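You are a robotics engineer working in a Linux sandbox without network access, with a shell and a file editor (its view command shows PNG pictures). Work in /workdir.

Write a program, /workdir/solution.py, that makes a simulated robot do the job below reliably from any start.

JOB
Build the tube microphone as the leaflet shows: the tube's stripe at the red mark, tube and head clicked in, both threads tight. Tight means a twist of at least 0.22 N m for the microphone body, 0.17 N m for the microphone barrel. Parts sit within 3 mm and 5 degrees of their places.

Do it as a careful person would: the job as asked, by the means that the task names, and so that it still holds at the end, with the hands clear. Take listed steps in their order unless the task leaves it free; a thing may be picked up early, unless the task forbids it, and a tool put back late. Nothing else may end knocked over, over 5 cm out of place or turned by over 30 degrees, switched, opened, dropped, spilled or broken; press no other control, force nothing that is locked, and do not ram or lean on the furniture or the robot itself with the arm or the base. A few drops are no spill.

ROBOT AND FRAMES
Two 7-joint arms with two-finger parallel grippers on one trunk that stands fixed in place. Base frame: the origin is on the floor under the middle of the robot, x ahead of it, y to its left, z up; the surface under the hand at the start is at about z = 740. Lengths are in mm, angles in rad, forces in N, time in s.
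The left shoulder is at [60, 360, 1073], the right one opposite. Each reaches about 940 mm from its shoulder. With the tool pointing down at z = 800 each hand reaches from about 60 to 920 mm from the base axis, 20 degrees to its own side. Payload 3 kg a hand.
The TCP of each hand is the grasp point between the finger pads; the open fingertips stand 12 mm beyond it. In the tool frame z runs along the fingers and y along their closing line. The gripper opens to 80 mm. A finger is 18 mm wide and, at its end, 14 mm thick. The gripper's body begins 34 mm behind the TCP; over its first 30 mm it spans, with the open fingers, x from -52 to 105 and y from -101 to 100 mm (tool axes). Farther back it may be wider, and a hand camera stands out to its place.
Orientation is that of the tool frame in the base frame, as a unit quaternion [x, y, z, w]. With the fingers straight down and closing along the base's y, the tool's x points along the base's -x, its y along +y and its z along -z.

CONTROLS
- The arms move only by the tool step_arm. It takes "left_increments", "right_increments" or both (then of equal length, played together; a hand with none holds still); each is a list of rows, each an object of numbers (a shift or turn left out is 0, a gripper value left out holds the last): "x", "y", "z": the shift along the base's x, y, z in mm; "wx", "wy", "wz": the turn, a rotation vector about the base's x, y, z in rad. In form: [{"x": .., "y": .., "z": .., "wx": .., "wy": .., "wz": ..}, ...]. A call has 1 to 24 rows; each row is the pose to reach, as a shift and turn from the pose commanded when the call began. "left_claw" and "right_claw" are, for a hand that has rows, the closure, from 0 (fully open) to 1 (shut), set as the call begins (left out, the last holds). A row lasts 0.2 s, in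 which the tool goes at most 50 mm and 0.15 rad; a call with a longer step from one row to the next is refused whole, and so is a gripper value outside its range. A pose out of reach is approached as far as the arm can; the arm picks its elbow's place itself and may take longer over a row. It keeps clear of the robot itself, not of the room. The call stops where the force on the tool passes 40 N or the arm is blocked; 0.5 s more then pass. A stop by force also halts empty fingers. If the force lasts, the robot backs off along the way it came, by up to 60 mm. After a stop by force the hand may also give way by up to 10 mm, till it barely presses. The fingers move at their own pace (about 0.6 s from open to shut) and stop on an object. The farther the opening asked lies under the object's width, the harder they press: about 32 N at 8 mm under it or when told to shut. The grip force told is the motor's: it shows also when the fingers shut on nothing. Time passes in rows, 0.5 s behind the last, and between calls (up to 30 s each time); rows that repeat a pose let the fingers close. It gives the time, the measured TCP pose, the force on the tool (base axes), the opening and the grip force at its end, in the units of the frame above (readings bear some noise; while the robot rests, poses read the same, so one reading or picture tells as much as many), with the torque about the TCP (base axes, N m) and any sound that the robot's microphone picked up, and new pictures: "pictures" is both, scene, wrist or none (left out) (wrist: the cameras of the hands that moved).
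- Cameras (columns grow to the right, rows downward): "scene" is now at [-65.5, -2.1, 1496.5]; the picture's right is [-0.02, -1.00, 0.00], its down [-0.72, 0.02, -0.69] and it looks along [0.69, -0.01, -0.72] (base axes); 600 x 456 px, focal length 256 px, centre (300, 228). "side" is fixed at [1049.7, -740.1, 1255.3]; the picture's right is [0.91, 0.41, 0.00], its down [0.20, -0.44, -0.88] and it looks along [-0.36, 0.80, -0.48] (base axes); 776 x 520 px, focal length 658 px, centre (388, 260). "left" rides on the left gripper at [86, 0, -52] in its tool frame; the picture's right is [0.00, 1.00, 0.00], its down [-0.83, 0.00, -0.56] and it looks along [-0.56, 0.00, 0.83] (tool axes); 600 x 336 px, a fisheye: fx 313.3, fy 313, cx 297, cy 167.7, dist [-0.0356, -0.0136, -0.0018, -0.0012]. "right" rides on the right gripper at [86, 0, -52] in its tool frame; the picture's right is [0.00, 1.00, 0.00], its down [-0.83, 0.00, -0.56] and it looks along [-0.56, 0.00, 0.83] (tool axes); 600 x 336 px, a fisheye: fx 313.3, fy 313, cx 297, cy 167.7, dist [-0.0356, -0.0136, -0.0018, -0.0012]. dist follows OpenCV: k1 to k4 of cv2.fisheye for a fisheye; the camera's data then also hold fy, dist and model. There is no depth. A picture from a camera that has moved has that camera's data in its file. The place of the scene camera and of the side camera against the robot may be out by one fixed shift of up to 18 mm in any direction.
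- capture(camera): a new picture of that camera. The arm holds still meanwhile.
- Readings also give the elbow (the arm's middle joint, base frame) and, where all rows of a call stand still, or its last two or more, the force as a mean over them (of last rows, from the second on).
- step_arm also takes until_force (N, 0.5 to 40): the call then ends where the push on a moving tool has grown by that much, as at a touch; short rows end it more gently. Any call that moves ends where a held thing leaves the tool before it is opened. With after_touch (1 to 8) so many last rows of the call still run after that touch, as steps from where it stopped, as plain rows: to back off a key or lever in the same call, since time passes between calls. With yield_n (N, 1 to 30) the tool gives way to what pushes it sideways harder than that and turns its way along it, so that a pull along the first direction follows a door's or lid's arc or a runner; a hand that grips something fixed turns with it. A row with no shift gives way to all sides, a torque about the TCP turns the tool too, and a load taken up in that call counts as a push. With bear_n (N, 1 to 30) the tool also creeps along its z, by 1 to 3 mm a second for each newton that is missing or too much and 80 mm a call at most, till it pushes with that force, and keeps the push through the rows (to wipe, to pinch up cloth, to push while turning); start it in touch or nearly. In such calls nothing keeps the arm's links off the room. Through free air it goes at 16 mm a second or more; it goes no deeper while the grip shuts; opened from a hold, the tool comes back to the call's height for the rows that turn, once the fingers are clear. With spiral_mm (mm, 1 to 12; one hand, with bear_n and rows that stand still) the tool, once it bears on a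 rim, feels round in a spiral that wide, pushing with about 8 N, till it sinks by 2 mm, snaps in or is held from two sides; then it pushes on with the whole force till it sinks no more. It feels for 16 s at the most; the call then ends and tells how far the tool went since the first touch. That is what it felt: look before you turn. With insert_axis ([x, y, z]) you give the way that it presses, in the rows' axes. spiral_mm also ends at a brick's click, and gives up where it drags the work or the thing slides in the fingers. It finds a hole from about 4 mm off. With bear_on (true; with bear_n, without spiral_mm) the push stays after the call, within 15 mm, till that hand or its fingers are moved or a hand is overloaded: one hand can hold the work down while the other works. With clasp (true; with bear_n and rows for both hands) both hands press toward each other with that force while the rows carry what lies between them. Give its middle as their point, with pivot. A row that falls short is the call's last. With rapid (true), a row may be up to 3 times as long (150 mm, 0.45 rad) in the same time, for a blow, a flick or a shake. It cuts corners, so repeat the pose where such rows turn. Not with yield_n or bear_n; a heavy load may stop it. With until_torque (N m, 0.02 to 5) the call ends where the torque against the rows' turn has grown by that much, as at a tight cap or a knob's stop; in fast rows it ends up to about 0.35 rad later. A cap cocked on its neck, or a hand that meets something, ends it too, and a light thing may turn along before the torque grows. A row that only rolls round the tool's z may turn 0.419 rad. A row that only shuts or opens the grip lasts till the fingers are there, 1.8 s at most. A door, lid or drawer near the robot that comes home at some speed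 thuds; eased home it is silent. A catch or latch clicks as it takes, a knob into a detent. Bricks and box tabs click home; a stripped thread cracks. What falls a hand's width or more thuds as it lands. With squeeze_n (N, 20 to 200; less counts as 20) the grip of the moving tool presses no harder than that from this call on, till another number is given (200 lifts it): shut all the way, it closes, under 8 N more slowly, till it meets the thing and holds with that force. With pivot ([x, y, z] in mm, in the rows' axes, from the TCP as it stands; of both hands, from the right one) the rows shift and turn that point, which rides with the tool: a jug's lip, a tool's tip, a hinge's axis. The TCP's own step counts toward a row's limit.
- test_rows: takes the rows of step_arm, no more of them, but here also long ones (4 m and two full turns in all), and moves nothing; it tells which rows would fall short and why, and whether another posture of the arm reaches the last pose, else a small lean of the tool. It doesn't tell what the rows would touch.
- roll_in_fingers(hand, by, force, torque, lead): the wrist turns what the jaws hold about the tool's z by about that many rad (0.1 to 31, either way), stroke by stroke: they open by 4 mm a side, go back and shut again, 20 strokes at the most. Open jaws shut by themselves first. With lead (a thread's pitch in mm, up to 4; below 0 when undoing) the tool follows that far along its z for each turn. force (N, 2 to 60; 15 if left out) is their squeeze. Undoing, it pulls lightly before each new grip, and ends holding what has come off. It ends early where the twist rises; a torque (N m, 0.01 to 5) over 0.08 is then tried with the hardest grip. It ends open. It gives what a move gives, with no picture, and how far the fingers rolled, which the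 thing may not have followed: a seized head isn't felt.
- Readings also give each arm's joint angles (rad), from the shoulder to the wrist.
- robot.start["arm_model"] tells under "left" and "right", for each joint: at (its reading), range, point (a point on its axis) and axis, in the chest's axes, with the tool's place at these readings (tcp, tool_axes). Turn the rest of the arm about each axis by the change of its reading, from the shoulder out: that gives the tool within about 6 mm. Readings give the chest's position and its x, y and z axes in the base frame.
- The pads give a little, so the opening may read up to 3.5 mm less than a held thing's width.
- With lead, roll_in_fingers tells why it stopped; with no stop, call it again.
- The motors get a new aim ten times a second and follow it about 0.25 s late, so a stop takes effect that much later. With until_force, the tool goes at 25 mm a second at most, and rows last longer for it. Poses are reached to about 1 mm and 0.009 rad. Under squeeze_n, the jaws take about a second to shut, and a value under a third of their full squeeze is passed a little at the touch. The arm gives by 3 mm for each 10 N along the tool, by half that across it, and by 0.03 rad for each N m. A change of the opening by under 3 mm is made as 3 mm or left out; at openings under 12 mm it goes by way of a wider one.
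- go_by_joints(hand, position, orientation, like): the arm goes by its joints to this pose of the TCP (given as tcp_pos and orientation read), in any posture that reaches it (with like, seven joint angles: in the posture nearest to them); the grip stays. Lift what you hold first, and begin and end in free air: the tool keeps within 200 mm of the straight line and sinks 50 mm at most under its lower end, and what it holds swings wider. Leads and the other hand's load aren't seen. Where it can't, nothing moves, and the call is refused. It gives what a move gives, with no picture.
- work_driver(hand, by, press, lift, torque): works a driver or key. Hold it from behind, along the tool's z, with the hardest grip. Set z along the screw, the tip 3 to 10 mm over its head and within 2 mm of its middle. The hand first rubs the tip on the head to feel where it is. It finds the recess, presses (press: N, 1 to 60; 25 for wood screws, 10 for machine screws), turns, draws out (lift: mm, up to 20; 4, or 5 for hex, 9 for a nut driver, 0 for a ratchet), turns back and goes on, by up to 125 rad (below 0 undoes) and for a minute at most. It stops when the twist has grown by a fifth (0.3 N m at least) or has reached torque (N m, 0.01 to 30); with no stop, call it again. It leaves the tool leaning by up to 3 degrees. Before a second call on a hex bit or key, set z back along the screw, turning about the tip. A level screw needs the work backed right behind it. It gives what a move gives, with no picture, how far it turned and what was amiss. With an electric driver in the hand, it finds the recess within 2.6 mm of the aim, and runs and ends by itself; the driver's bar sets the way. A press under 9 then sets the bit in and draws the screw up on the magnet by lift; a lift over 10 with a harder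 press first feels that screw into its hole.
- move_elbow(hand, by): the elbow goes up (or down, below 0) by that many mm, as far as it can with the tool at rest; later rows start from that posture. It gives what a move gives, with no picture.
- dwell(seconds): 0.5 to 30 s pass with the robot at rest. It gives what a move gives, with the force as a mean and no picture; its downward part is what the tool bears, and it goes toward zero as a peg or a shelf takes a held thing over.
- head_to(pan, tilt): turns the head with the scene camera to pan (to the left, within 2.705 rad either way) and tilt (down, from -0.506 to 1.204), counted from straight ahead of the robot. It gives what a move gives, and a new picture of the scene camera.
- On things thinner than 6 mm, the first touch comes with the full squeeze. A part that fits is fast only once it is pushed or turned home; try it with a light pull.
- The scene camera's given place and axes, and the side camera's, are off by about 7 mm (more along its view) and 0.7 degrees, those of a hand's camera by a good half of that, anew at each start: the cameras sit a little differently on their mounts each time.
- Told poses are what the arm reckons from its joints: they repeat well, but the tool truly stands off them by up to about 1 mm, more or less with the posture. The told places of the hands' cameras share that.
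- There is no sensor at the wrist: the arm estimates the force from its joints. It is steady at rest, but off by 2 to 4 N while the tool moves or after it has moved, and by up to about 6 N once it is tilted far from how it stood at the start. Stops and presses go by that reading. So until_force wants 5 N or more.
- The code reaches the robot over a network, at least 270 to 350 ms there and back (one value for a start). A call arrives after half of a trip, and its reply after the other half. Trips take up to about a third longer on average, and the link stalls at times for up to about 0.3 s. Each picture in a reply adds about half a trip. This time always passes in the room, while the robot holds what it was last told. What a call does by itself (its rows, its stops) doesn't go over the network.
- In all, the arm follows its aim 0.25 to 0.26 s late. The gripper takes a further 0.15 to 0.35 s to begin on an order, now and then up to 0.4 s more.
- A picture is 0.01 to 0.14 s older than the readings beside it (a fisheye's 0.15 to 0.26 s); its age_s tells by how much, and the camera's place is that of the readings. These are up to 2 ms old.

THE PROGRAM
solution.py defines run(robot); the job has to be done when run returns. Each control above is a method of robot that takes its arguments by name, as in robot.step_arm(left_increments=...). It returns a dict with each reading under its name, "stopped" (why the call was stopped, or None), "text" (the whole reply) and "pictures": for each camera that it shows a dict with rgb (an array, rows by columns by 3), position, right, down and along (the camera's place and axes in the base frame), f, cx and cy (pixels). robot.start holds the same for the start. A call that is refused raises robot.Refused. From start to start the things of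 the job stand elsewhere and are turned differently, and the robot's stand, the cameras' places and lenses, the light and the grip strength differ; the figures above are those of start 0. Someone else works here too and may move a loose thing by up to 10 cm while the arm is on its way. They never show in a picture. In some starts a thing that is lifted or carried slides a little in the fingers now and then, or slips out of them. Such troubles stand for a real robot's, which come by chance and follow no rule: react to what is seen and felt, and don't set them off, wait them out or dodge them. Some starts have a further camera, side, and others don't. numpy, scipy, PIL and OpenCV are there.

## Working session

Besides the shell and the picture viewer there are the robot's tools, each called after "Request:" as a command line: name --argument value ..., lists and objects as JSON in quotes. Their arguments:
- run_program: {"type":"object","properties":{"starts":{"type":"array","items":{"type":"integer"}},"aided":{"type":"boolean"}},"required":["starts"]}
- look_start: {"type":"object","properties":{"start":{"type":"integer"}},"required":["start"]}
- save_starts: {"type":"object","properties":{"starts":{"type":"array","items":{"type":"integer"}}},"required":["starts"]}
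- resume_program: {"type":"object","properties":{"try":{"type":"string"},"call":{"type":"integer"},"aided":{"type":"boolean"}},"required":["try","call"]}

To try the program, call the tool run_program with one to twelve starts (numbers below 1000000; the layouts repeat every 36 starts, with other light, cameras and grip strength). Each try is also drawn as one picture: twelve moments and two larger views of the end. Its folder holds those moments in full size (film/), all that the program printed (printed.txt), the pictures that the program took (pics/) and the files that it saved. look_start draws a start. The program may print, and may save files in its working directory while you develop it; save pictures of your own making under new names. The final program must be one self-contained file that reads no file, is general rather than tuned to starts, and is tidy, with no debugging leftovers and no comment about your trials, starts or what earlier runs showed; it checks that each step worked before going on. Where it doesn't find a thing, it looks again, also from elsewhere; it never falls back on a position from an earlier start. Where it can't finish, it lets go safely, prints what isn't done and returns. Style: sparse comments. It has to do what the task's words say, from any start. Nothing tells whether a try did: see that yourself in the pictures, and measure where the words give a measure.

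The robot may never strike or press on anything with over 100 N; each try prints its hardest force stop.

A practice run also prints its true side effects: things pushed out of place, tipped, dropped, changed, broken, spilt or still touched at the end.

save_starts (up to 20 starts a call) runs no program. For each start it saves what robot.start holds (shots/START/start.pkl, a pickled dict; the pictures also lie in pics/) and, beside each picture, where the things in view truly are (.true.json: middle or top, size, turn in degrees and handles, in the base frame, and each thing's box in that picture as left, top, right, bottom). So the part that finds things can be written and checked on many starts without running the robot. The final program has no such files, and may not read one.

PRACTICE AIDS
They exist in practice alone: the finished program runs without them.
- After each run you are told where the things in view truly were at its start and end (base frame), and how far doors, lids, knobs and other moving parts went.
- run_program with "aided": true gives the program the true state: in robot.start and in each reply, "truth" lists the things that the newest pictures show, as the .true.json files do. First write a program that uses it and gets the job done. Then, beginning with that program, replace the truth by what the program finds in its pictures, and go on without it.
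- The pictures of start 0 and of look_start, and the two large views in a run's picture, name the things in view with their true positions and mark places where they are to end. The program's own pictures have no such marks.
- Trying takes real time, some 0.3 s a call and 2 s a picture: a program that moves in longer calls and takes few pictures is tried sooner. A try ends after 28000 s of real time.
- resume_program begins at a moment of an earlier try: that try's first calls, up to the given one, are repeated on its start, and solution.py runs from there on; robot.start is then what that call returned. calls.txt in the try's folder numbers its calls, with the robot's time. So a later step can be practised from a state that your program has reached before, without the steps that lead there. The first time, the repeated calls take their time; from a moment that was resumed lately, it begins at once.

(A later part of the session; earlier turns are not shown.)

```bash
cd /workdir; ls; ls dev | head -100; cmp solution.py dev/solution_final076.py && echo same; wc solution.py; cat dev/build.sh
```

```text
__pycache__
dev
pics
runs
shots
solution.py
start0
ED.py
T1.py
T391.py
T391b.py
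Tbias.py
Tbias2.py
Tcarry.py
Tcol.py
Tcolour.py
Tcp.py
Tdbg.py
Tdrift.py
Tedge.py
Tf4.py
Tfalse.py
Tfar.py
Tfar2.py
Tfar3.py
Tfar4.py
Tfind.py
Tflip.py
Tfoot.py
Tgrip.py
Tgrip2.py
Tgrip3.py
Tload.py
Tmount.py
Tmount2.py
Tmoved.py
Tmulti.py
Tperch.py
Tperch2.py
Tpics.py
Tput.py
Tq.py
Tr.py
Tring.py
Tring2.py
Tseek.py
Tsh.py
Tslide.py
Tslide2.py
Tstand.py
Tstripe.py
Tstripe2.py
Tstripe3.py
Tstripe4.py
Tstripe5.py
Tstripe6.py
Tstuck.py
Tsurvey.py
Tsw2.py
Tsw3.py
Tswing.py
Ttmp.py
Ttop.py
Ttube.py
Twash.py
Twash2.py
Tway.py
Tway2.py
Twide.py
Twide2.py
Twide3.py
Tyaw.py
Tyaw2.py
a_head.py
all.sh
b_solids.py
base0.py
build.sh
c_fit.py
d_parts.py
dv.py
e_find.py
ev.py
f_arm.py
g_rig.py
h_scout.py
headings.pkl
i_hands.py
j_site.py
k_build.py
kin0.py
lg.sh
main.py
main_a.py
main_b.py
main_close.py
main_full.py
main_p.py
main_r.py
main_survey.py
main_w.py
main_x.py
main_y.py
main_z.py
mock.py
mont.py
mounts.pkl
same
  2144  13293 106775 solution.py
#!/bin/bash
# usage: build.sh main.py   (with debug layer);  build.sh  (final)
cd /workdir
if [ -n "$1" ]; then cat dev/[a-y]_*.py dev/z_debug.py "$@" > solution.py; else cat dev/[a-y]_*.py > solution.py; fi
python3 -m py_compile solution.py
```

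```bash
cd /workdir/dev; cat j_site.py; cat Tfoot.py
```

```text
# ---------------------------------------------------------------- choosing where to build

# What each part sits on, where, and how far above that it enters.
SEATS = {"washer": ("foot", STUD, 25), "body": ("foot", STUD @ shift(z=14), 11), "tube": ("body", shift(z=48), 14),
         "ring": ("tube", shift(z=16), 42), "barrel": ("body", shift(z=26), 80), "head": ("barrel", shift(z=140.4), 10),
         "shield": ("foot", SLOT @ shift(z=-18), 18)}
SOLE = lattice(np.linspace(-85, 85, 9), np.linspace(-55, 55, 6), (8,), 0)[:, :3]
MAT = Box((330, 900), (-380, 380), (0, 2 * TABLE))


def soles(poses):
    return SOLE @ poses[:, :3, :3].mT + poses[:, None, :3, 3]


def foot_grasps(handle, height, width, closing):
    return [Grasp(handle @ grasp(height + 5 * abs(lean), closing + flip, lean), width, 1.5 * abs(lean))
            for flip in (0, np.pi) for lean in (0, -0.25, 0.25, -0.5, 0.5)]


def swivel(x, angle):
    return shift(x) @ spin(Z, angle) @ shift(-x)


# The heavy foot slips unless it is dragged along the fingers' closing line: lengthwise, or sideways, which swivels it.
Drag = namedtuple("Drag", "grasps stride cost")
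DRAGS = [*(Drag(foot_grasps(SLOT, -4, 26, 0), swivel(-72, angle), 0.2) for angle in (-0.15, 0.15)),
         *(Drag(foot_grasps(SLOT, -4, 18, np.pi / 2), shift(length), 0.2) for length in (-18, 18)),
         *(Drag(foot_grasps(STUD, 14, 10, 0), swivel(122, angle), 0.35) for angle in (-0.12, 0.12)),
         Drag(foot_grasps(STUD, 14, 10, np.pi / 2), shift(-18), 0.3)]
Leg = namedtuple("Leg", "drag way")
LIFT = 3  # keeps the foot's edge from digging in


class Planner(Hands):
    def seat(self, name):
        base, offset, _ = SEATS[name]
        return self.things[base] @ offset

    def users(self, name, least=0.5, judge=np.min):
        """The hands that reach the seat of this part well enough, judged over all the ways they may be turned."""
        def rate(hand, base, yaws, heights):
            paths = [[self.things["foot"] @ base @ grasp(height, yaw) for height in heights] for yaw in yaws]
            return self.plan(hand, paths, 80, skip=(OTHER[hand], "foot", name, *LOOSE))[0]

        if name == "shield":
            return [hand for hand in HANDS if rate(hand, SLOT, YAWS[6::12], (260, 195)).max() > least + 0.5]
        return [hand for hand in HANDS if judge(rate(hand, STUD, YAWS[::2], (245, 120, 15))) > least]

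    def beyond(self, hand, points):
        return np.clip(np.hypot(*(points - self.arms[hand].shoulder).T[:2]) - 740, 0, 60)

    def detours(self, foot):
        """How many parts would have to be moved before they can be used, with the foot at this pose."""
        kept, self.things = self.things, {**self.things, "foot": foot}
        users = self.users("body", 1)
        setters = users and self.users("shield", 1)
        if setters:
            shield = self.best_grasp("shield", setters)
            count = int(shield.grasp.width == SIDE_GRIP["shield"][1]) if shield else 3
            for name in SEATS:
                if name in LOOSE and name in kept and not self.best_grasp(name, users):
                    count += 4 if gap(kept[name], foot) < 250 and not self.spare_grasp(name) else 1
                self.things[name] = self.seat(name)
        else:  # of no use, but nearer is a step on the way
            count = 20 + min(self.beyond(hand, (foot @ STUD)[:3, 3]) for hand in HANDS) / 20
        self.things = kept
        return count

    def foot_way(self, start, drag, strides=12):
        """The poses that a drag takes the foot through, as far as it stays on the mat and clear of everything."""
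        way = start @ np.array([np.linalg.matrix_power(drag.stride, k) for k in range(strides + 1)])
        points = soles(way)
        rooms = np.min([-MAT.distance(points), *(shape.distance(put(inv(T), points)) for T, shape in self.known("foot"))], axis=-1)
        clear = rooms > np.minimum(rooms[:, :1] - 1, 4 + 10 * self.caution)
        return way[np.logical_and.accumulate(clear.all(0))]

    def foot_legs(self, start):
        ways = [Leg(drag, self.foot_way(start, drag)) for drag in DRAGS]
        return [Leg(drag, way[:end + 1]) for drag, way in ways for end in range(1, len(way))]

    def foot_grasp(self, drag, way):
        options, opening = [], drag.grasps[0].width + PLAY
        paths = [[*backed(way[0] @ g.pose, 80, 0), *way[2::2] @ g.pose, *backed(way[-1] @ g.pose, 0, 60)] for g in drag.grasps]
        for hand in HANDS:
            scores, postures = self.plan(hand, paths, opening, skip=(OTHER[hand], "foot"))
            options += [(Choice(hand, g, opening, q), score - g.cost)
                        for score, g, q in zip(scores, drag.grasps, postures) if score > -np.inf]
        return max(options, key=second)[0] if options else None

    def foot_courses(self):
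        """Courses of one or two legs that end at different sites, the likeliest first, each with its cost."""
        firsts = [leg for leg in self.foot_legs(self.things["foot"]) if self.foot_grasp(*leg)]
        courses = [[leg] for leg in firsts] + [[leg, then] for leg in firsts for then in self.foot_legs(leg.way[-1])]
        if not courses:
            return
        costs = np.array([sum(drag.cost + 0.01 * len(way) for drag, way in course) for course in courses])
        sites = np.array([course[-1].way[-1] for course in courses])
        studs, slots = (sites @ STUD)[:, :3, 3], (sites @ SLOT)[:, :3, 3]
        merit = (np.minimum(self.room(soles(sites), "foot").min(1), 40) + 0.6 * np.minimum(self.room(studs, "foot"), 150)
                 - sum(self.beyond(hand, studs) for hand in HANDS)
                 - self.beyond("left" if self.things["rack"][1, 3] > 0 else "right", slots))
        for thrift in (20, 60, 150) * 12:
            k = np.argmax(merit - thrift * costs)
            apart = np.linalg.norm(sites[:, :3, 3] - sites[k, :3, 3], axis=1) + 40 * (1 - sites[:, :3, 0] @ sites[k, :3, 0])
            if merit[k] > -np.inf and self.foot_grasp(*courses[k][-1]):
                merit[apart < 25] = -np.inf
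                yield courses[k], costs[k]
            else:
                merit[apart < 10] = -np.inf

    def foot_course(self):
        """The legs that bring the foot to a better site, if there is one."""
        self.caution = 1.0
        needed = sum(name in self.things and not self.best_grasp(name, HANDS) for name in LOOSE)
        least, best = self.detours(self.things["foot"]), []
        for caution, enough in ((1.0, needed), (0.5, needed + 3)):
            self.caution = caution
            for course, cost in self.foot_courses() if least > enough else ():
                cost += self.detours(course[-1].way[-1]) if cost + needed < least else np.inf
                if cost < least:
                    least, best = cost, course
        return best

    def drag_foot(self, drag, strides):
        self.caution = 0.3  # less than the course was planned with
        choice = self.foot_grasp(drag, self.foot_way(self.things["foot"], drag, strides))
        if not choice or not self.pick("foot", choice):
            return False
        hand, G = choice.hand, choice.grasp.pose
        self.things["foot"] = self.at[hand] @ inv(G)
        try:
            for T in self.foot_way(self.things["foot"], drag, strides):
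                stopped = self.step(hand, moved(T @ G, LIFT * Z), 40)
                self.things["foot"] = level(self.at[hand] @ inv(G))
                if stopped:
                    raise Trouble(stopped)
        finally:
            self.held.pop(hand, None)
            self.jaws(hand, choice.opening)
            self.let_go(hand)
        self.sight_work(self.look(hand), pivot=shift(*G[:3, 3]), doubt=0.5)
        return True

    def place_foot(self):
        """Brings the foot to where the hands can build on it."""
        for _ in range(5):
            course = self.foot_course()
            if not course:
                return
            self.empty()
            all(self.drag_foot(drag, len(way) - 1) for drag, way in course)
import sys; ARGS=sys.argv[1:]; sys.argv=sys.argv[:1]
exec(open('/workdir/dev/mock.py').read().split("if __name__=='__main__':\n  for s in map")[0])
j=mock(412%36); j.survey()
j.things['foot']=shift(873,-147,TABLE)@spin(Z,np.radians(13))
for c in (1,0.5,0.3,0):
    j.caution=c
    for k,d in enumerate(DRAGS):
        way=j.foot_way(j.things['foot'],d)
        ok=[n for n in range(1,len(way)) if j.foot_grasp(d,way[:n+1])]
        print(c,k,len(way)-1,ok)
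t=time.time(); print([([d is drag for d in DRAGS].index(True),len(way)-1,way[-1][:2,3]) for drag,way in j.foot_course()],time.time()-t)
```

```bash
cd /workdir/dev; cat a_head.py f_arm.py g_rig.py
```

```text
"""Builds the tube microphone. Lengths are in mm, angles in rad, poses are 4x4 matrices."""
import re
from collections import namedtuple
from contextlib import suppress
from functools import cached_property

import cv2
import numpy as np
from scipy.spatial.transform import Rotation

TABLE = 740.0
HANDS = ("left", "right")
OTHER = {"left": "right", "right": "left"}
X, Y, Z = np.eye(3)


class Trouble(Exception):
    """A step did not work."""


class Refusal(Trouble):
    """The robot did not accept a call."""


class FootMoved(Trouble):
    """The foot is not where it was last seen."""


SETBACKS = (Trouble, LookupError, ValueError)  # the last two come of pictures that show nothing to fit to


def second(pair):
    return pair[1]


# ---------------------------------------------------------------- geometry

def unit(v):
    return v / np.linalg.norm(v, axis=-1, keepdims=True)


def turn(vector):
    return Rotation.from_rotvec(np.array(vector, float)).as_matrix()


def rotvec(matrix):
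    return Rotation.from_matrix(matrix).as_rotvec()


def pose(place=(0, 0, 0), axes=np.eye(3)):
    T = np.eye(4)
    T[:3, :3], T[:3, 3] = axes, place
    return T


def shift(x=0.0, y=0.0, z=0.0):
    return pose((x, y, z))


def spin(axis, angle):
    return pose(axes=turn(axis * angle))


def inv(T):
    return np.linalg.inv(T)


def put(T, points):
    return np.asarray(points, float) @ T[:3, :3].T + T[:3, 3]


def moved(T, by):
    return shift(*by) @ T


def bearing(v):
    return np.arctan2(v[1], v[0])


def wrap(angle):
    return (angle + np.pi) % (2 * np.pi) - np.pi


def between(a, b):
    return np.arccos(np.clip(np.dot(unit(a), unit(b)), -1, 1))


def gap(A, B):
    return np.linalg.norm(A[:3, 3] - B[:3, 3])


def blend(A, B, share):
    return pose(A[:3, 3] + share * (B[:3, 3] - A[:3, 3]), turn(share * rotvec(B[:3, :3] @ A[:3, :3].T)) @ A[:3, :3])


def line(a, b, step):
    count = max(2, int(np.ceil(np.linalg.norm(np.subtract(b, a)) / step)) + 1)
    return np.linspace(a, b, count)


# ---------------------------------------------------------------- the arms

LINKS = np.array([(0, 0, 0), (0, 0, 0), (0, 0, 316), (82.5, 0, 0), (-82.5, 0, 384), (0, 0, 0), (-88, 0, 107)])
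CAMERA = pose((86.3, 0, -51.3), turn(Y * -0.597) @ turn(Z * np.pi / 2))
DOWN = spin(Y, np.pi)
STRETCH = 0.55  # the elbow is straight a little under this angle

# Balls (link, x, y, z, radius) that cover the right arm with room to spare; the left one is its mirror image.
ARM_BALLS = np.array([
    (2, 0, 0, -150, 80), (2, 30, 0, -50, 85), (3, 0, 35, 0, 78), (3, 0, -35, 0, 78), (3, -82, 0, 85, 78),
    (4, 0, 0, -230, 74), (4, 0, 45, -170, 68), (4, 0, 80, -115, 55), (4, 0, 80, -60, 58), (4, 0, 75, 0, 68),
    (5, 0, 0, 0, 64), (5, -44, 0, 0, 60), (5, -88, 0, -45, 56), (5, -88, 0, 0, 56), (5, -88, 0, 45, 55),
    (6, 0, 0, -28, 54), (6, 0, 62, -26, 40), (6, 0, -62, -26, 40)])


def lattice(xs, ys, zs, radius):
    return np.array([(x, y, z, radius) for x in xs for y in ys for z in zs], float)


PALM_BALLS = np.vstack([
    lattice((-20, 0, 20), np.linspace(-94, 94, 11), (-42,), 9),
    lattice((-14, 14), np.linspace(-86, 86, 7), (-64, -88), 19),
    lattice((-47,), (-13, 13), (-41, -67), 6),
    lattice((80, 96), (-9, 9), (-52, -72), 10), lattice((55,), (0,), (-80,), 12)])
OUTER_BALLS = np.vstack([lattice((0,), np.linspace(-80, 80, 5), (-66,), 32), [(88, 0, -64, 24), (-32, 0, -56, 22)]])
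FINGER = np.vstack([lattice((-6, 6), (3, 11), (9, -3), 3), lattice((-4, 4), (14,), (-15,), 7),
                    lattice((-4, 4), (19,), (-27,), 8)])


def hand_balls(opening):
    finger = FINGER + (0, opening / 2, 0, 0)
    return np.vstack([PALM_BALLS, finger, finger * (1, -1, 1, 1)])


def hand_solid(opening):
    half = opening / 2
    fingers = [Box((-11, 11), sorted((s * (half - 1), s * (half + thick))), zs)
               for s in (-1, 1) for thick, zs in ((16, (-12, 14)), (28, (-36, -10)))]
    return Group(Box((-30, 30), (-102, 102), (-100, -34)), *fingers)


class Arm:
    """Kinematics, for many postures at once."""

    def __init__(self, name, start):
        model = start["arm_model"][name]
        self.name, self.side = name, 1 if name == "left" else -1
        self.shoulder = np.add(start["chest position"], model["point"][0])
        self.low, self.high = np.array(model["range"]).T
        self.low[3], self.middle = STRETCH, (self.low[6] + self.high[6]) / 2
        self.axes = np.array([-self.side * Z, Y] * 3 + [-self.side * Z])

    def frames(self, Q):
        """The frames of the seven links and of the tool."""
        Q = np.reshape(Q, (-1, 7))
        steps = np.tile(np.eye(4), (len(Q), 8, 1, 1))
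        steps[:, :7, :3, :3] = turn((Q[..., None] * self.axes).reshape(-1, 3)).reshape(-1, 7, 3, 3)
        steps[:, :, :3, 3] = np.vstack([self.shoulder, LINKS[1:], 100 * Z])
        for k in range(1, 8):
            steps[:, k] = steps[:, k - 1] @ steps[:, k]
        return steps

    def tool(self, q):
        return self.frames(q)[0, 7]

    def solve(self, goals, Q, rounds):
        """Moves the postures to the goals by least joint motion, as the robot does. Also tells which got there."""
        Q = np.array(Q, float).reshape(-1, 7)
        goals = np.broadcast_to(goals, (len(Q), 4, 4))
        todo = np.arange(len(Q))
        for _ in range(rounds + 1):
            F = self.frames(Q[todo])
            tip = F[:, 7, :3, 3]
            error = np.c_[(goals[todo, :3, 3] - tip) / 300, rotvec(goals[todo, :3, :3] @ F[:, 7, :3, :3].mT)]
            off = np.linalg.norm(error, axis=1) > 1e-3
            todo, F, tip, error = todo[off], F[off], tip[off], error[off]
            if not len(todo):
                break
            axes = np.einsum("nkij,kj->nki", F[:, :7, :3, :3], self.axes)
            JT = np.concatenate([np.cross(axes, tip[:, None] - F[:, :7, :3, 3]) / 300, axes], 2)
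            step = (JT @ np.linalg.solve(JT.mT @ JT + 3e-4 * np.eye(6), error[..., None]))[..., 0]
            Q[todo] += step / np.maximum(1, abs(step).max(1, keepdims=True) / 0.5)
            Q[:, :6] = np.clip(Q[:, :6], self.low[:6], self.high[:6])
        reached = np.ones(len(Q), bool)
        reached[todo] = False
        return Q, reached

    def postures(self, goals):
        """Postures with the elbow up, out and in that reach the goals, and the goal that each reaches."""
        swings = np.array([0.0, 0.6, 1.1, 1.5, -0.5, -0.9])
        offset = goals[:, :3, 3] - 207 * goals[:, :3, 2] - self.shoulder
        near = np.flatnonzero(np.linalg.norm(offset, axis=1) < 810)
        index, swing = np.repeat(near, len(swings)), np.tile(swings, len(near))
        if not len(index):
            return np.zeros((0, 7)), index
        Q = np.tile([0, 0.4, 0, 2.0, 0, 0.9, 0], (len(index), 1))
        Q[:, 0] = -self.side * bearing(offset[index].T) - 0.75 * swing
        Q[:, 1:6] += np.c_[0.6 * swing ** 2, swing, 0 * swing, -swing, 0.3 * swing ** 2]
        twist = self.frames(Q)[:, 7, :3, :3].mT @ goals[index, :3, :3]
        Q[:, 6] = -self.side * np.arctan2(twist[:, 1, 0] - twist[:, 0, 1], twist[:, 0, 0] + twist[:, 1, 1])
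        Q, reached = self.solve(goals[index], Q, 20)
        Q[:, 6] = self.middle + wrap(Q[:, 6] - self.middle)
        return Q[reached], index[reached]

    def ease(self, Q):
        return np.minimum(Q - self.low, self.high - Q).min(-1)

    def balls(self, Q, in_hand):
        """Centres and radii of the arm's balls, followed by the ones given in the tool frame."""
        F = self.frames(Q)
        link = F[:, ARM_BALLS[:, 0].astype(int)]
        local = ARM_BALLS[:, 1:4] * (1, -self.side, 1)
        arm = np.einsum("nkij,kj->nki", link[..., :3, :3], local) + link[..., :3, 3]
        hand = in_hand[:, :3] @ F[:, 7, :3, :3].mT + F[:, 7, None, :3, 3]
        return np.concatenate([arm, hand], 1), np.r_[ARM_BALLS[:, 4], in_hand[:, 3]]


# ---------------------------------------------------------------- planning and moving

TRUNK = Box((-300, 150), (-460, 460), (0, 1150))
SELF = (ARM_BALLS[:, 0] == 4) & (ARM_BALLS[:, 3] < -50)
LET_SLIP = "left the tool"  # a move also ends with these words when the part has only stirred in the fingers


class Rig:
    """The robot with what it knows of the table."""

    def __init__(self, robot):
        self.robot, self.reading = robot, dict(robot.start)
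        self.arms = {hand: Arm(hand, robot.start) for hand in HANDS}
        self.mounts = {hand: np.eye(4) for hand in HANDS}
        self.bias = {hand: np.zeros(3) for hand in HANDS}
        self.at = {hand: self.told(hand) for hand in HANDS}
        self.ahead = {hand: self.camera_ahead(hand) for hand in HANDS}
        self.casts = dict.fromkeys(HANDS)
        self.things, self.built, self.fences = {}, ["foot"], []
        self.held = {}  # hand: (part, its pose in the tool frame)
        self.widths, self.snapped = {}, False
        self.caution = 1.0  # share of the usual berth that the arms keep
        self.random, self.whim = np.random.default_rng(0), 0.0  # whim makes a second try differ from the first

    def call(self, control, **arguments):
        try:
            reply = getattr(self.robot, control)(**arguments)
        except self.robot.Refused as refusal:
            raise Refusal(f"{control} was refused: {refusal}") from None
        self.reading.update(reply)
        sounds = re.findall("snap|pop", " ".join(re.findall("heard:.*", reply["text"])))
        self.snapped = sounds[-1] == "snap" if sounds else self.snapped
        return reply

    def told(self, hand):
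        axes = Rotation.from_quat(self.reading[f"{hand}_orientation"]).as_matrix()
        return pose(self.reading[f"{hand}_tcp_pos"] + self.bias[hand], axes)

    def joints(self, hand):
        return np.array(self.reading[f"{hand}_joint angles"])

    def opening(self, hand):
        return self.reading[f"{hand}_grip_width"]

    def camera_ahead(self, hand):
        """How far along its view a hand's camera is told to stand from its usual place. Under a millimetre is noise."""
        place = put(inv(self.at[hand]), self.reading["pictures"][hand]["position"])
        ahead = (place[2] - CAMERA[2, 3]) / CAMERA[2, 2]
        return ahead * (abs(ahead) > 1)

    def look(self, hand):
        picture = self.call("capture", camera=hand)["pictures"][hand]
        position = picture["position"] - self.ahead[hand] * np.array(picture["along"])
        view = View({**picture, "position": position}, self.mounts[hand])
        self.at[hand] = view.tool = view.told @ inv(CAMERA)
        self.bias[hand] = view.tool[:3, 3] - self.reading[f"{hand}_tcp_pos"]
        view.hand, view.opening, view.cast = hand, self.opening(hand), self.casts[hand]
        view.blockers = [(view.tool, hand_solid(view.opening))]
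        return view

    def clearance(self, hand, Q, opening, load=None, floor=TABLE, skip=(), partner=None):
        """Least distance of the arm, the hand and its load from everything else, for each posture."""
        in_hand = hand_balls(opening)
        n, palm, fingers = np.cumsum([len(ARM_BALLS), len(PALM_BALLS), 2 * len(FINGER)])
        if load:
            name, grip = load
            in_hand = np.vstack([in_hand, np.c_[put(grip, BULK[name][:, :3]), BULK[name][:, 3]]])
        centres, radii = self.arms[hand].balls(Q, in_hand)
        radii[n:palm] += 2
        room = centres[..., 2] - radii - floor
        room[:, palm:] += 1
        room[:, fingers:] += 10
        radii[:n] *= 0.85 + 0.15 * self.caution

        other, things = OTHER[hand], dict(self.things)
        if other in self.held and other not in skip:
            things[self.held[other][0]] = self.at[other] @ self.held[other][1]
        for name, T in things.items():
            if name not in skip:
                near = np.linalg.norm(centres - T[:3, 3], axis=-1) - radii < EXTENT[name] + 30
                found = SHAPES[name].distance(put(inv(T), centres[near])) - self.caution * SLACK.get(name, 0)
                room[near] = np.minimum(room[near], found - np.broadcast_to(radii, near.shape)[near])
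        for box in self.fences:
            room = np.minimum(room, box.distance(centres) - radii)

        if other not in skip:
            others, sizes = self.arms[other].balls(self.joints(other) if partner is None else partner, OUTER_BALLS)
            for centre, size in zip(others[0], sizes):
                if (abs(centre - centres[:, :n]).max(-1) < 330).any():
                    room = np.minimum(room, np.linalg.norm(centres - centre, axis=-1) - radii - size)
        room[:, 9:] = np.minimum(room[:, 9:], TRUNK.distance(centres[:, 9:]) - radii[9:])
        for k in np.flatnonzero(SELF):
            own = np.linalg.norm(centres[:, n:] - centres[:, k, None], axis=-1) - radii[n:] - radii[k]
            room[:, n:] = np.minimum(room[:, n:], own)
        return room.min(1)

    def plan(self, hand, paths, opening, load=None, from_here=False, **options):
        """Rates straight-line paths of the tool, and gives the best posture to begin each in."""
        arm, paths = self.arms[hand], np.array(paths)
        first, index = arm.postures(paths[:, 0])
        if from_here:
            first, index = np.tile(self.joints(hand), (len(paths), 1)), np.arange(len(paths))
        Q, ease, room = first, np.full(len(first), 0.4), np.full(len(first), 20.0)
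        for k in range(paths.shape[1]):
            if len(Q):
                Q, reached = arm.solve(paths[index, k], Q, 8)
                ease = np.minimum(ease, arm.ease(Q))
                keep = reached & (ease > 0.03 + 0.03 * self.caution)
                if keep.any():
                    room[keep] = np.minimum(room[keep], self.clearance(hand, Q[keep], opening, load, **options))
                keep &= room > 0
                first, index, Q, ease, room = (a[keep] for a in (first, index, Q, ease, room))
        merit = (np.sqrt(ease / 0.4) + np.sqrt(room / 20) - 0.1 * abs(first[:, 4])
                 - 0.03 * abs(first - self.joints(hand)).max(1) + self.random.uniform(0, self.whim, len(first)))
        scores, postures = np.full(len(paths), -np.inf), np.zeros((len(paths), 7))
        order = np.argsort(merit)
        scores[index[order]], postures[index[order]] = merit[order], first[order]
        return scores, postures

    def lifts(self, hand, q, room):
        """Postures higher and higher over q, that keep off things and off the end of the arm's reach."""
        arm, chain = self.arms[hand], [q]
        ways = np.vstack([(0, 0, 50), circle(20, 45, 15)[0], circle(45, 35, 35)[0]])
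        while len(chain) < 12 and arm.tool(chain[-1])[2, 3] < 1130:
            q = chain[-1]
            straight, _ = arm.solve(np.array([moved(arm.tool(q), way) for way in ways]), [q] * len(ways), 10)
            higher = self.best_lift(arm, q, straight, room)
            if higher is None:  # near a singular posture, a straight lift swings the whole arm
                higher = self.best_lift(arm, q, self.random.normal(q, 0.07, (200, 7)), room)
            if higher is None:
                break
            chain.append(higher)
        return chain

    @staticmethod
    def best_lift(arm, q, Q, room):
        rise = arm.frames(Q)[:, 7, 2, 3] - arm.tool(q)[2, 3]
        least = np.min([room(Q + share * (q - Q)) for share in (0, 0.25, 0.5, 0.75)], axis=0)
        good = (rise > 15) & (arm.ease(Q) > 0.03) & (least > min(room(q)[0] - 2, 3))
        return Q[good][np.argmax(np.minimum(room(Q[good]), 22) + 0.2 * rise[good])] if good.any() else None

    def bypasses(self, arm, a, b):
        """Postures beside and above the middle of the way from a to b."""
        middle, ends = (a + b) / 2, arm.frames([a, b])[:, 7, :3, 3]
        offsets = np.vstack([circle(radius, height, 90)[0] for radius in (70, 150, 230) for height in (0, 70, 140)])
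        goals = np.array([pose(ends.mean(0) + offset, arm.tool(middle)[:3, :3]) for offset in offsets])
        Q, reached = arm.solve(goals, [middle] * len(goals), 12)
        return Q[reached & (arm.ease(Q) > 0.05)]

    def crossings(self, hand, ups, downs):
        """Ways from a posture in ups to one in downs, the low and short ones first. Loads also go round things."""
        arm, ways = self.arms[hand], [(i, [], j) for i, j in np.ndindex(len(ups), len(downs))]
        for lifted in (1, 3) if hand in self.held else ():
            i, j = min(lifted, len(ups) - 1), min(lifted, len(downs) - 1)
            ways += [(i, [via], j) for via in self.bypasses(arm, ups[i], downs[j])]
        strays = np.clip(self.random.normal((ups[-1] + downs[-1]) / 2, 0.5, (200, 7)), arm.low + 0.1, arm.high - 0.1)

        def effort(way):
            places = arm.frames([*ups[:way[0] + 1], *way[1], *downs[way[2]::-1]])[:, 7, :3, 3]
            return places[:, 2].max() + 0.2 * np.linalg.norm(np.diff(places, axis=0), axis=1).sum()

        yield from sorted(ways, key=effort)
        yield from sorted(((len(ups) - 1, [via], len(downs) - 1) for via in strays), key=effort)

    def route(self, hand, goal):
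        """Postures that lead to the goal clear of everything, as low as may be."""
        arm = self.arms[hand]
        room = lambda Q: self.clearance(hand, Q, self.opening(hand), self.held.get(hand), TABLE + 30)
        free = lambda a, b: room(line(a, b, 0.03)).min() > min(room([a, b]).min() - 2, 15)
        ups, downs = (self.lifts(hand, end, room) for end in (self.joints(hand), goal))
        for i, vias, j in self.crossings(hand, ups, downs):
            crossing = [ups[i], *vias, downs[j]]
            if (room(crossing) > [8, *[20] * len(vias), 8]).all() and all(map(free, crossing, crossing[1:])):
                break
        else:
            raise Trouble(f"there is no clear way for the {hand} arm")
        stops = [*ups[:i], *crossing, *downs[:j][::-1]]
        for k in range(len(stops) - 2, 0, -1):
            if between(*np.diff([arm.tool(q)[:3, 3] for q in stops[k - 1:k + 2]], axis=0) + 1e-6) < 0.1 and free(*stops[k - 1:k + 2:2]):
                del stops[k]
        return stops[1:]

    def slack(self, hand):
        return self.reading[f"{hand}_finger_force"] < 0.5

    def check_grip(self):
        for hand in self.held:
            if self.slack(hand) or self.opening(hand) < self.widths[hand] - 4:
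                raise Trouble(f"the {self.held.pop(hand)[0]} has slipped out of the fingers")

    def hop(self, hand, q, splits=2):
        T = self.arms[hand].tool(q)
        try:
            stopped = self.call("go_by_joints", hand=hand, position=T[:3, 3].tolist(), like=q.tolist(),
                                orientation=Rotation.from_matrix(T[:3, :3]).as_quat().tolist())["stopped"]
        except Refusal:
            if not splits:
                return self.glide(hand, T)
            self.hop(hand, (self.joints(hand) + q) / 2, splits - 1)
            return self.hop(hand, q, splits - 1)
        self.at[hand] = self.told(hand)
        self.check_grip()
        if splits and LET_SLIP in str(stopped):
            self.hop(hand, q, splits - 1)
        elif stopped:
            raise Trouble(stopped)

    def swing(self, hand, goal):
        """Moves the joints evenly to a posture."""
        hops = int(np.ceil((abs(goal - self.joints(hand)) / ([0.9] * 6 + [2.5]) - 0.01).max()))
        for q in np.linspace(self.joints(hand), goal, hops + 1)[1:]:
            self.hop(hand, q)

    def travel(self, hand, goal):
        for stop in self.route(hand, goal):
            self.swing(hand, stop)

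    def go(self, hand, paths, costs=0.0, **options):
        """Travels to the beginning of the best of these paths, and tells which it is."""
        scores, postures = self.plan(hand, paths, self.opening(hand), self.held.get(hand), **options)
        best = np.argmax(scores - costs)
        if scores[best] == -np.inf:
            raise Trouble(f"the {hand} arm can't get there")
        self.travel(hand, postures[best])
        return best

    def step(self, hand, goal, speed=120, rest=0, **options):
        """One straight move of the tool. Tells why it was stopped, if it was."""
        for _ in range(3):
            here = self.at[hand]
            way = np.r_[goal[:3, 3] - here[:3, 3], rotvec(goal[:3, :3] @ here[:3, :3].T)]
            count = max(np.linalg.norm(way[:3]) / (0.2 * speed), np.linalg.norm(way[3:]) / 0.12, 1)
            count = min(int(np.ceil(count)), 24 - rest)
            rows = [dict(zip(("x", "y", "z", "wx", "wy", "wz"), (way * min(1, (k + 1) / count)).tolist()))
                    for k in range(count + rest)]
            stopped = self.call("step_arm", **{f"{hand}_increments": rows}, **options)["stopped"]
            self.at[hand] = self.told(hand) if stopped or "bear_n" in options else goal
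            self.check_grip()
            if LET_SLIP not in str(stopped):
                break
        return stopped

    def glide(self, hand, goal, speed=120):
        """Moves the tool in a straight line through free air."""
        for _ in range(3):
            stopped = self.step(hand, goal, speed)
            if stopped:
                raise Trouble(stopped)
            if gap(self.told(hand), goal) < 3:
                return
            self.at[hand] = self.told(hand)
        raise Trouble(f"the {hand} arm fell short")

    def jaws(self, hand, opening, squeeze=200):
        claw = {f"{hand}_claw": float(np.clip(1 - opening / 80, 0, 1))}
        for _ in range(4 if abs(self.opening(hand) - opening) > 1 else 0):  # a stop by force undoes the order
            if not self.step(hand, self.at[hand], rest=2, squeeze_n=squeeze, **claw):
                break

    def park(self, hand):
        side = self.arms[hand].side
        spot = shift(400, 520 * side, 1130)
        if gap(self.at[hand], spot) > 20:
            self.go(hand, [[spot @ spin(Z, side * yaw) @ DOWN] for yaw in (0.4, -1.2, -2.4)])
```

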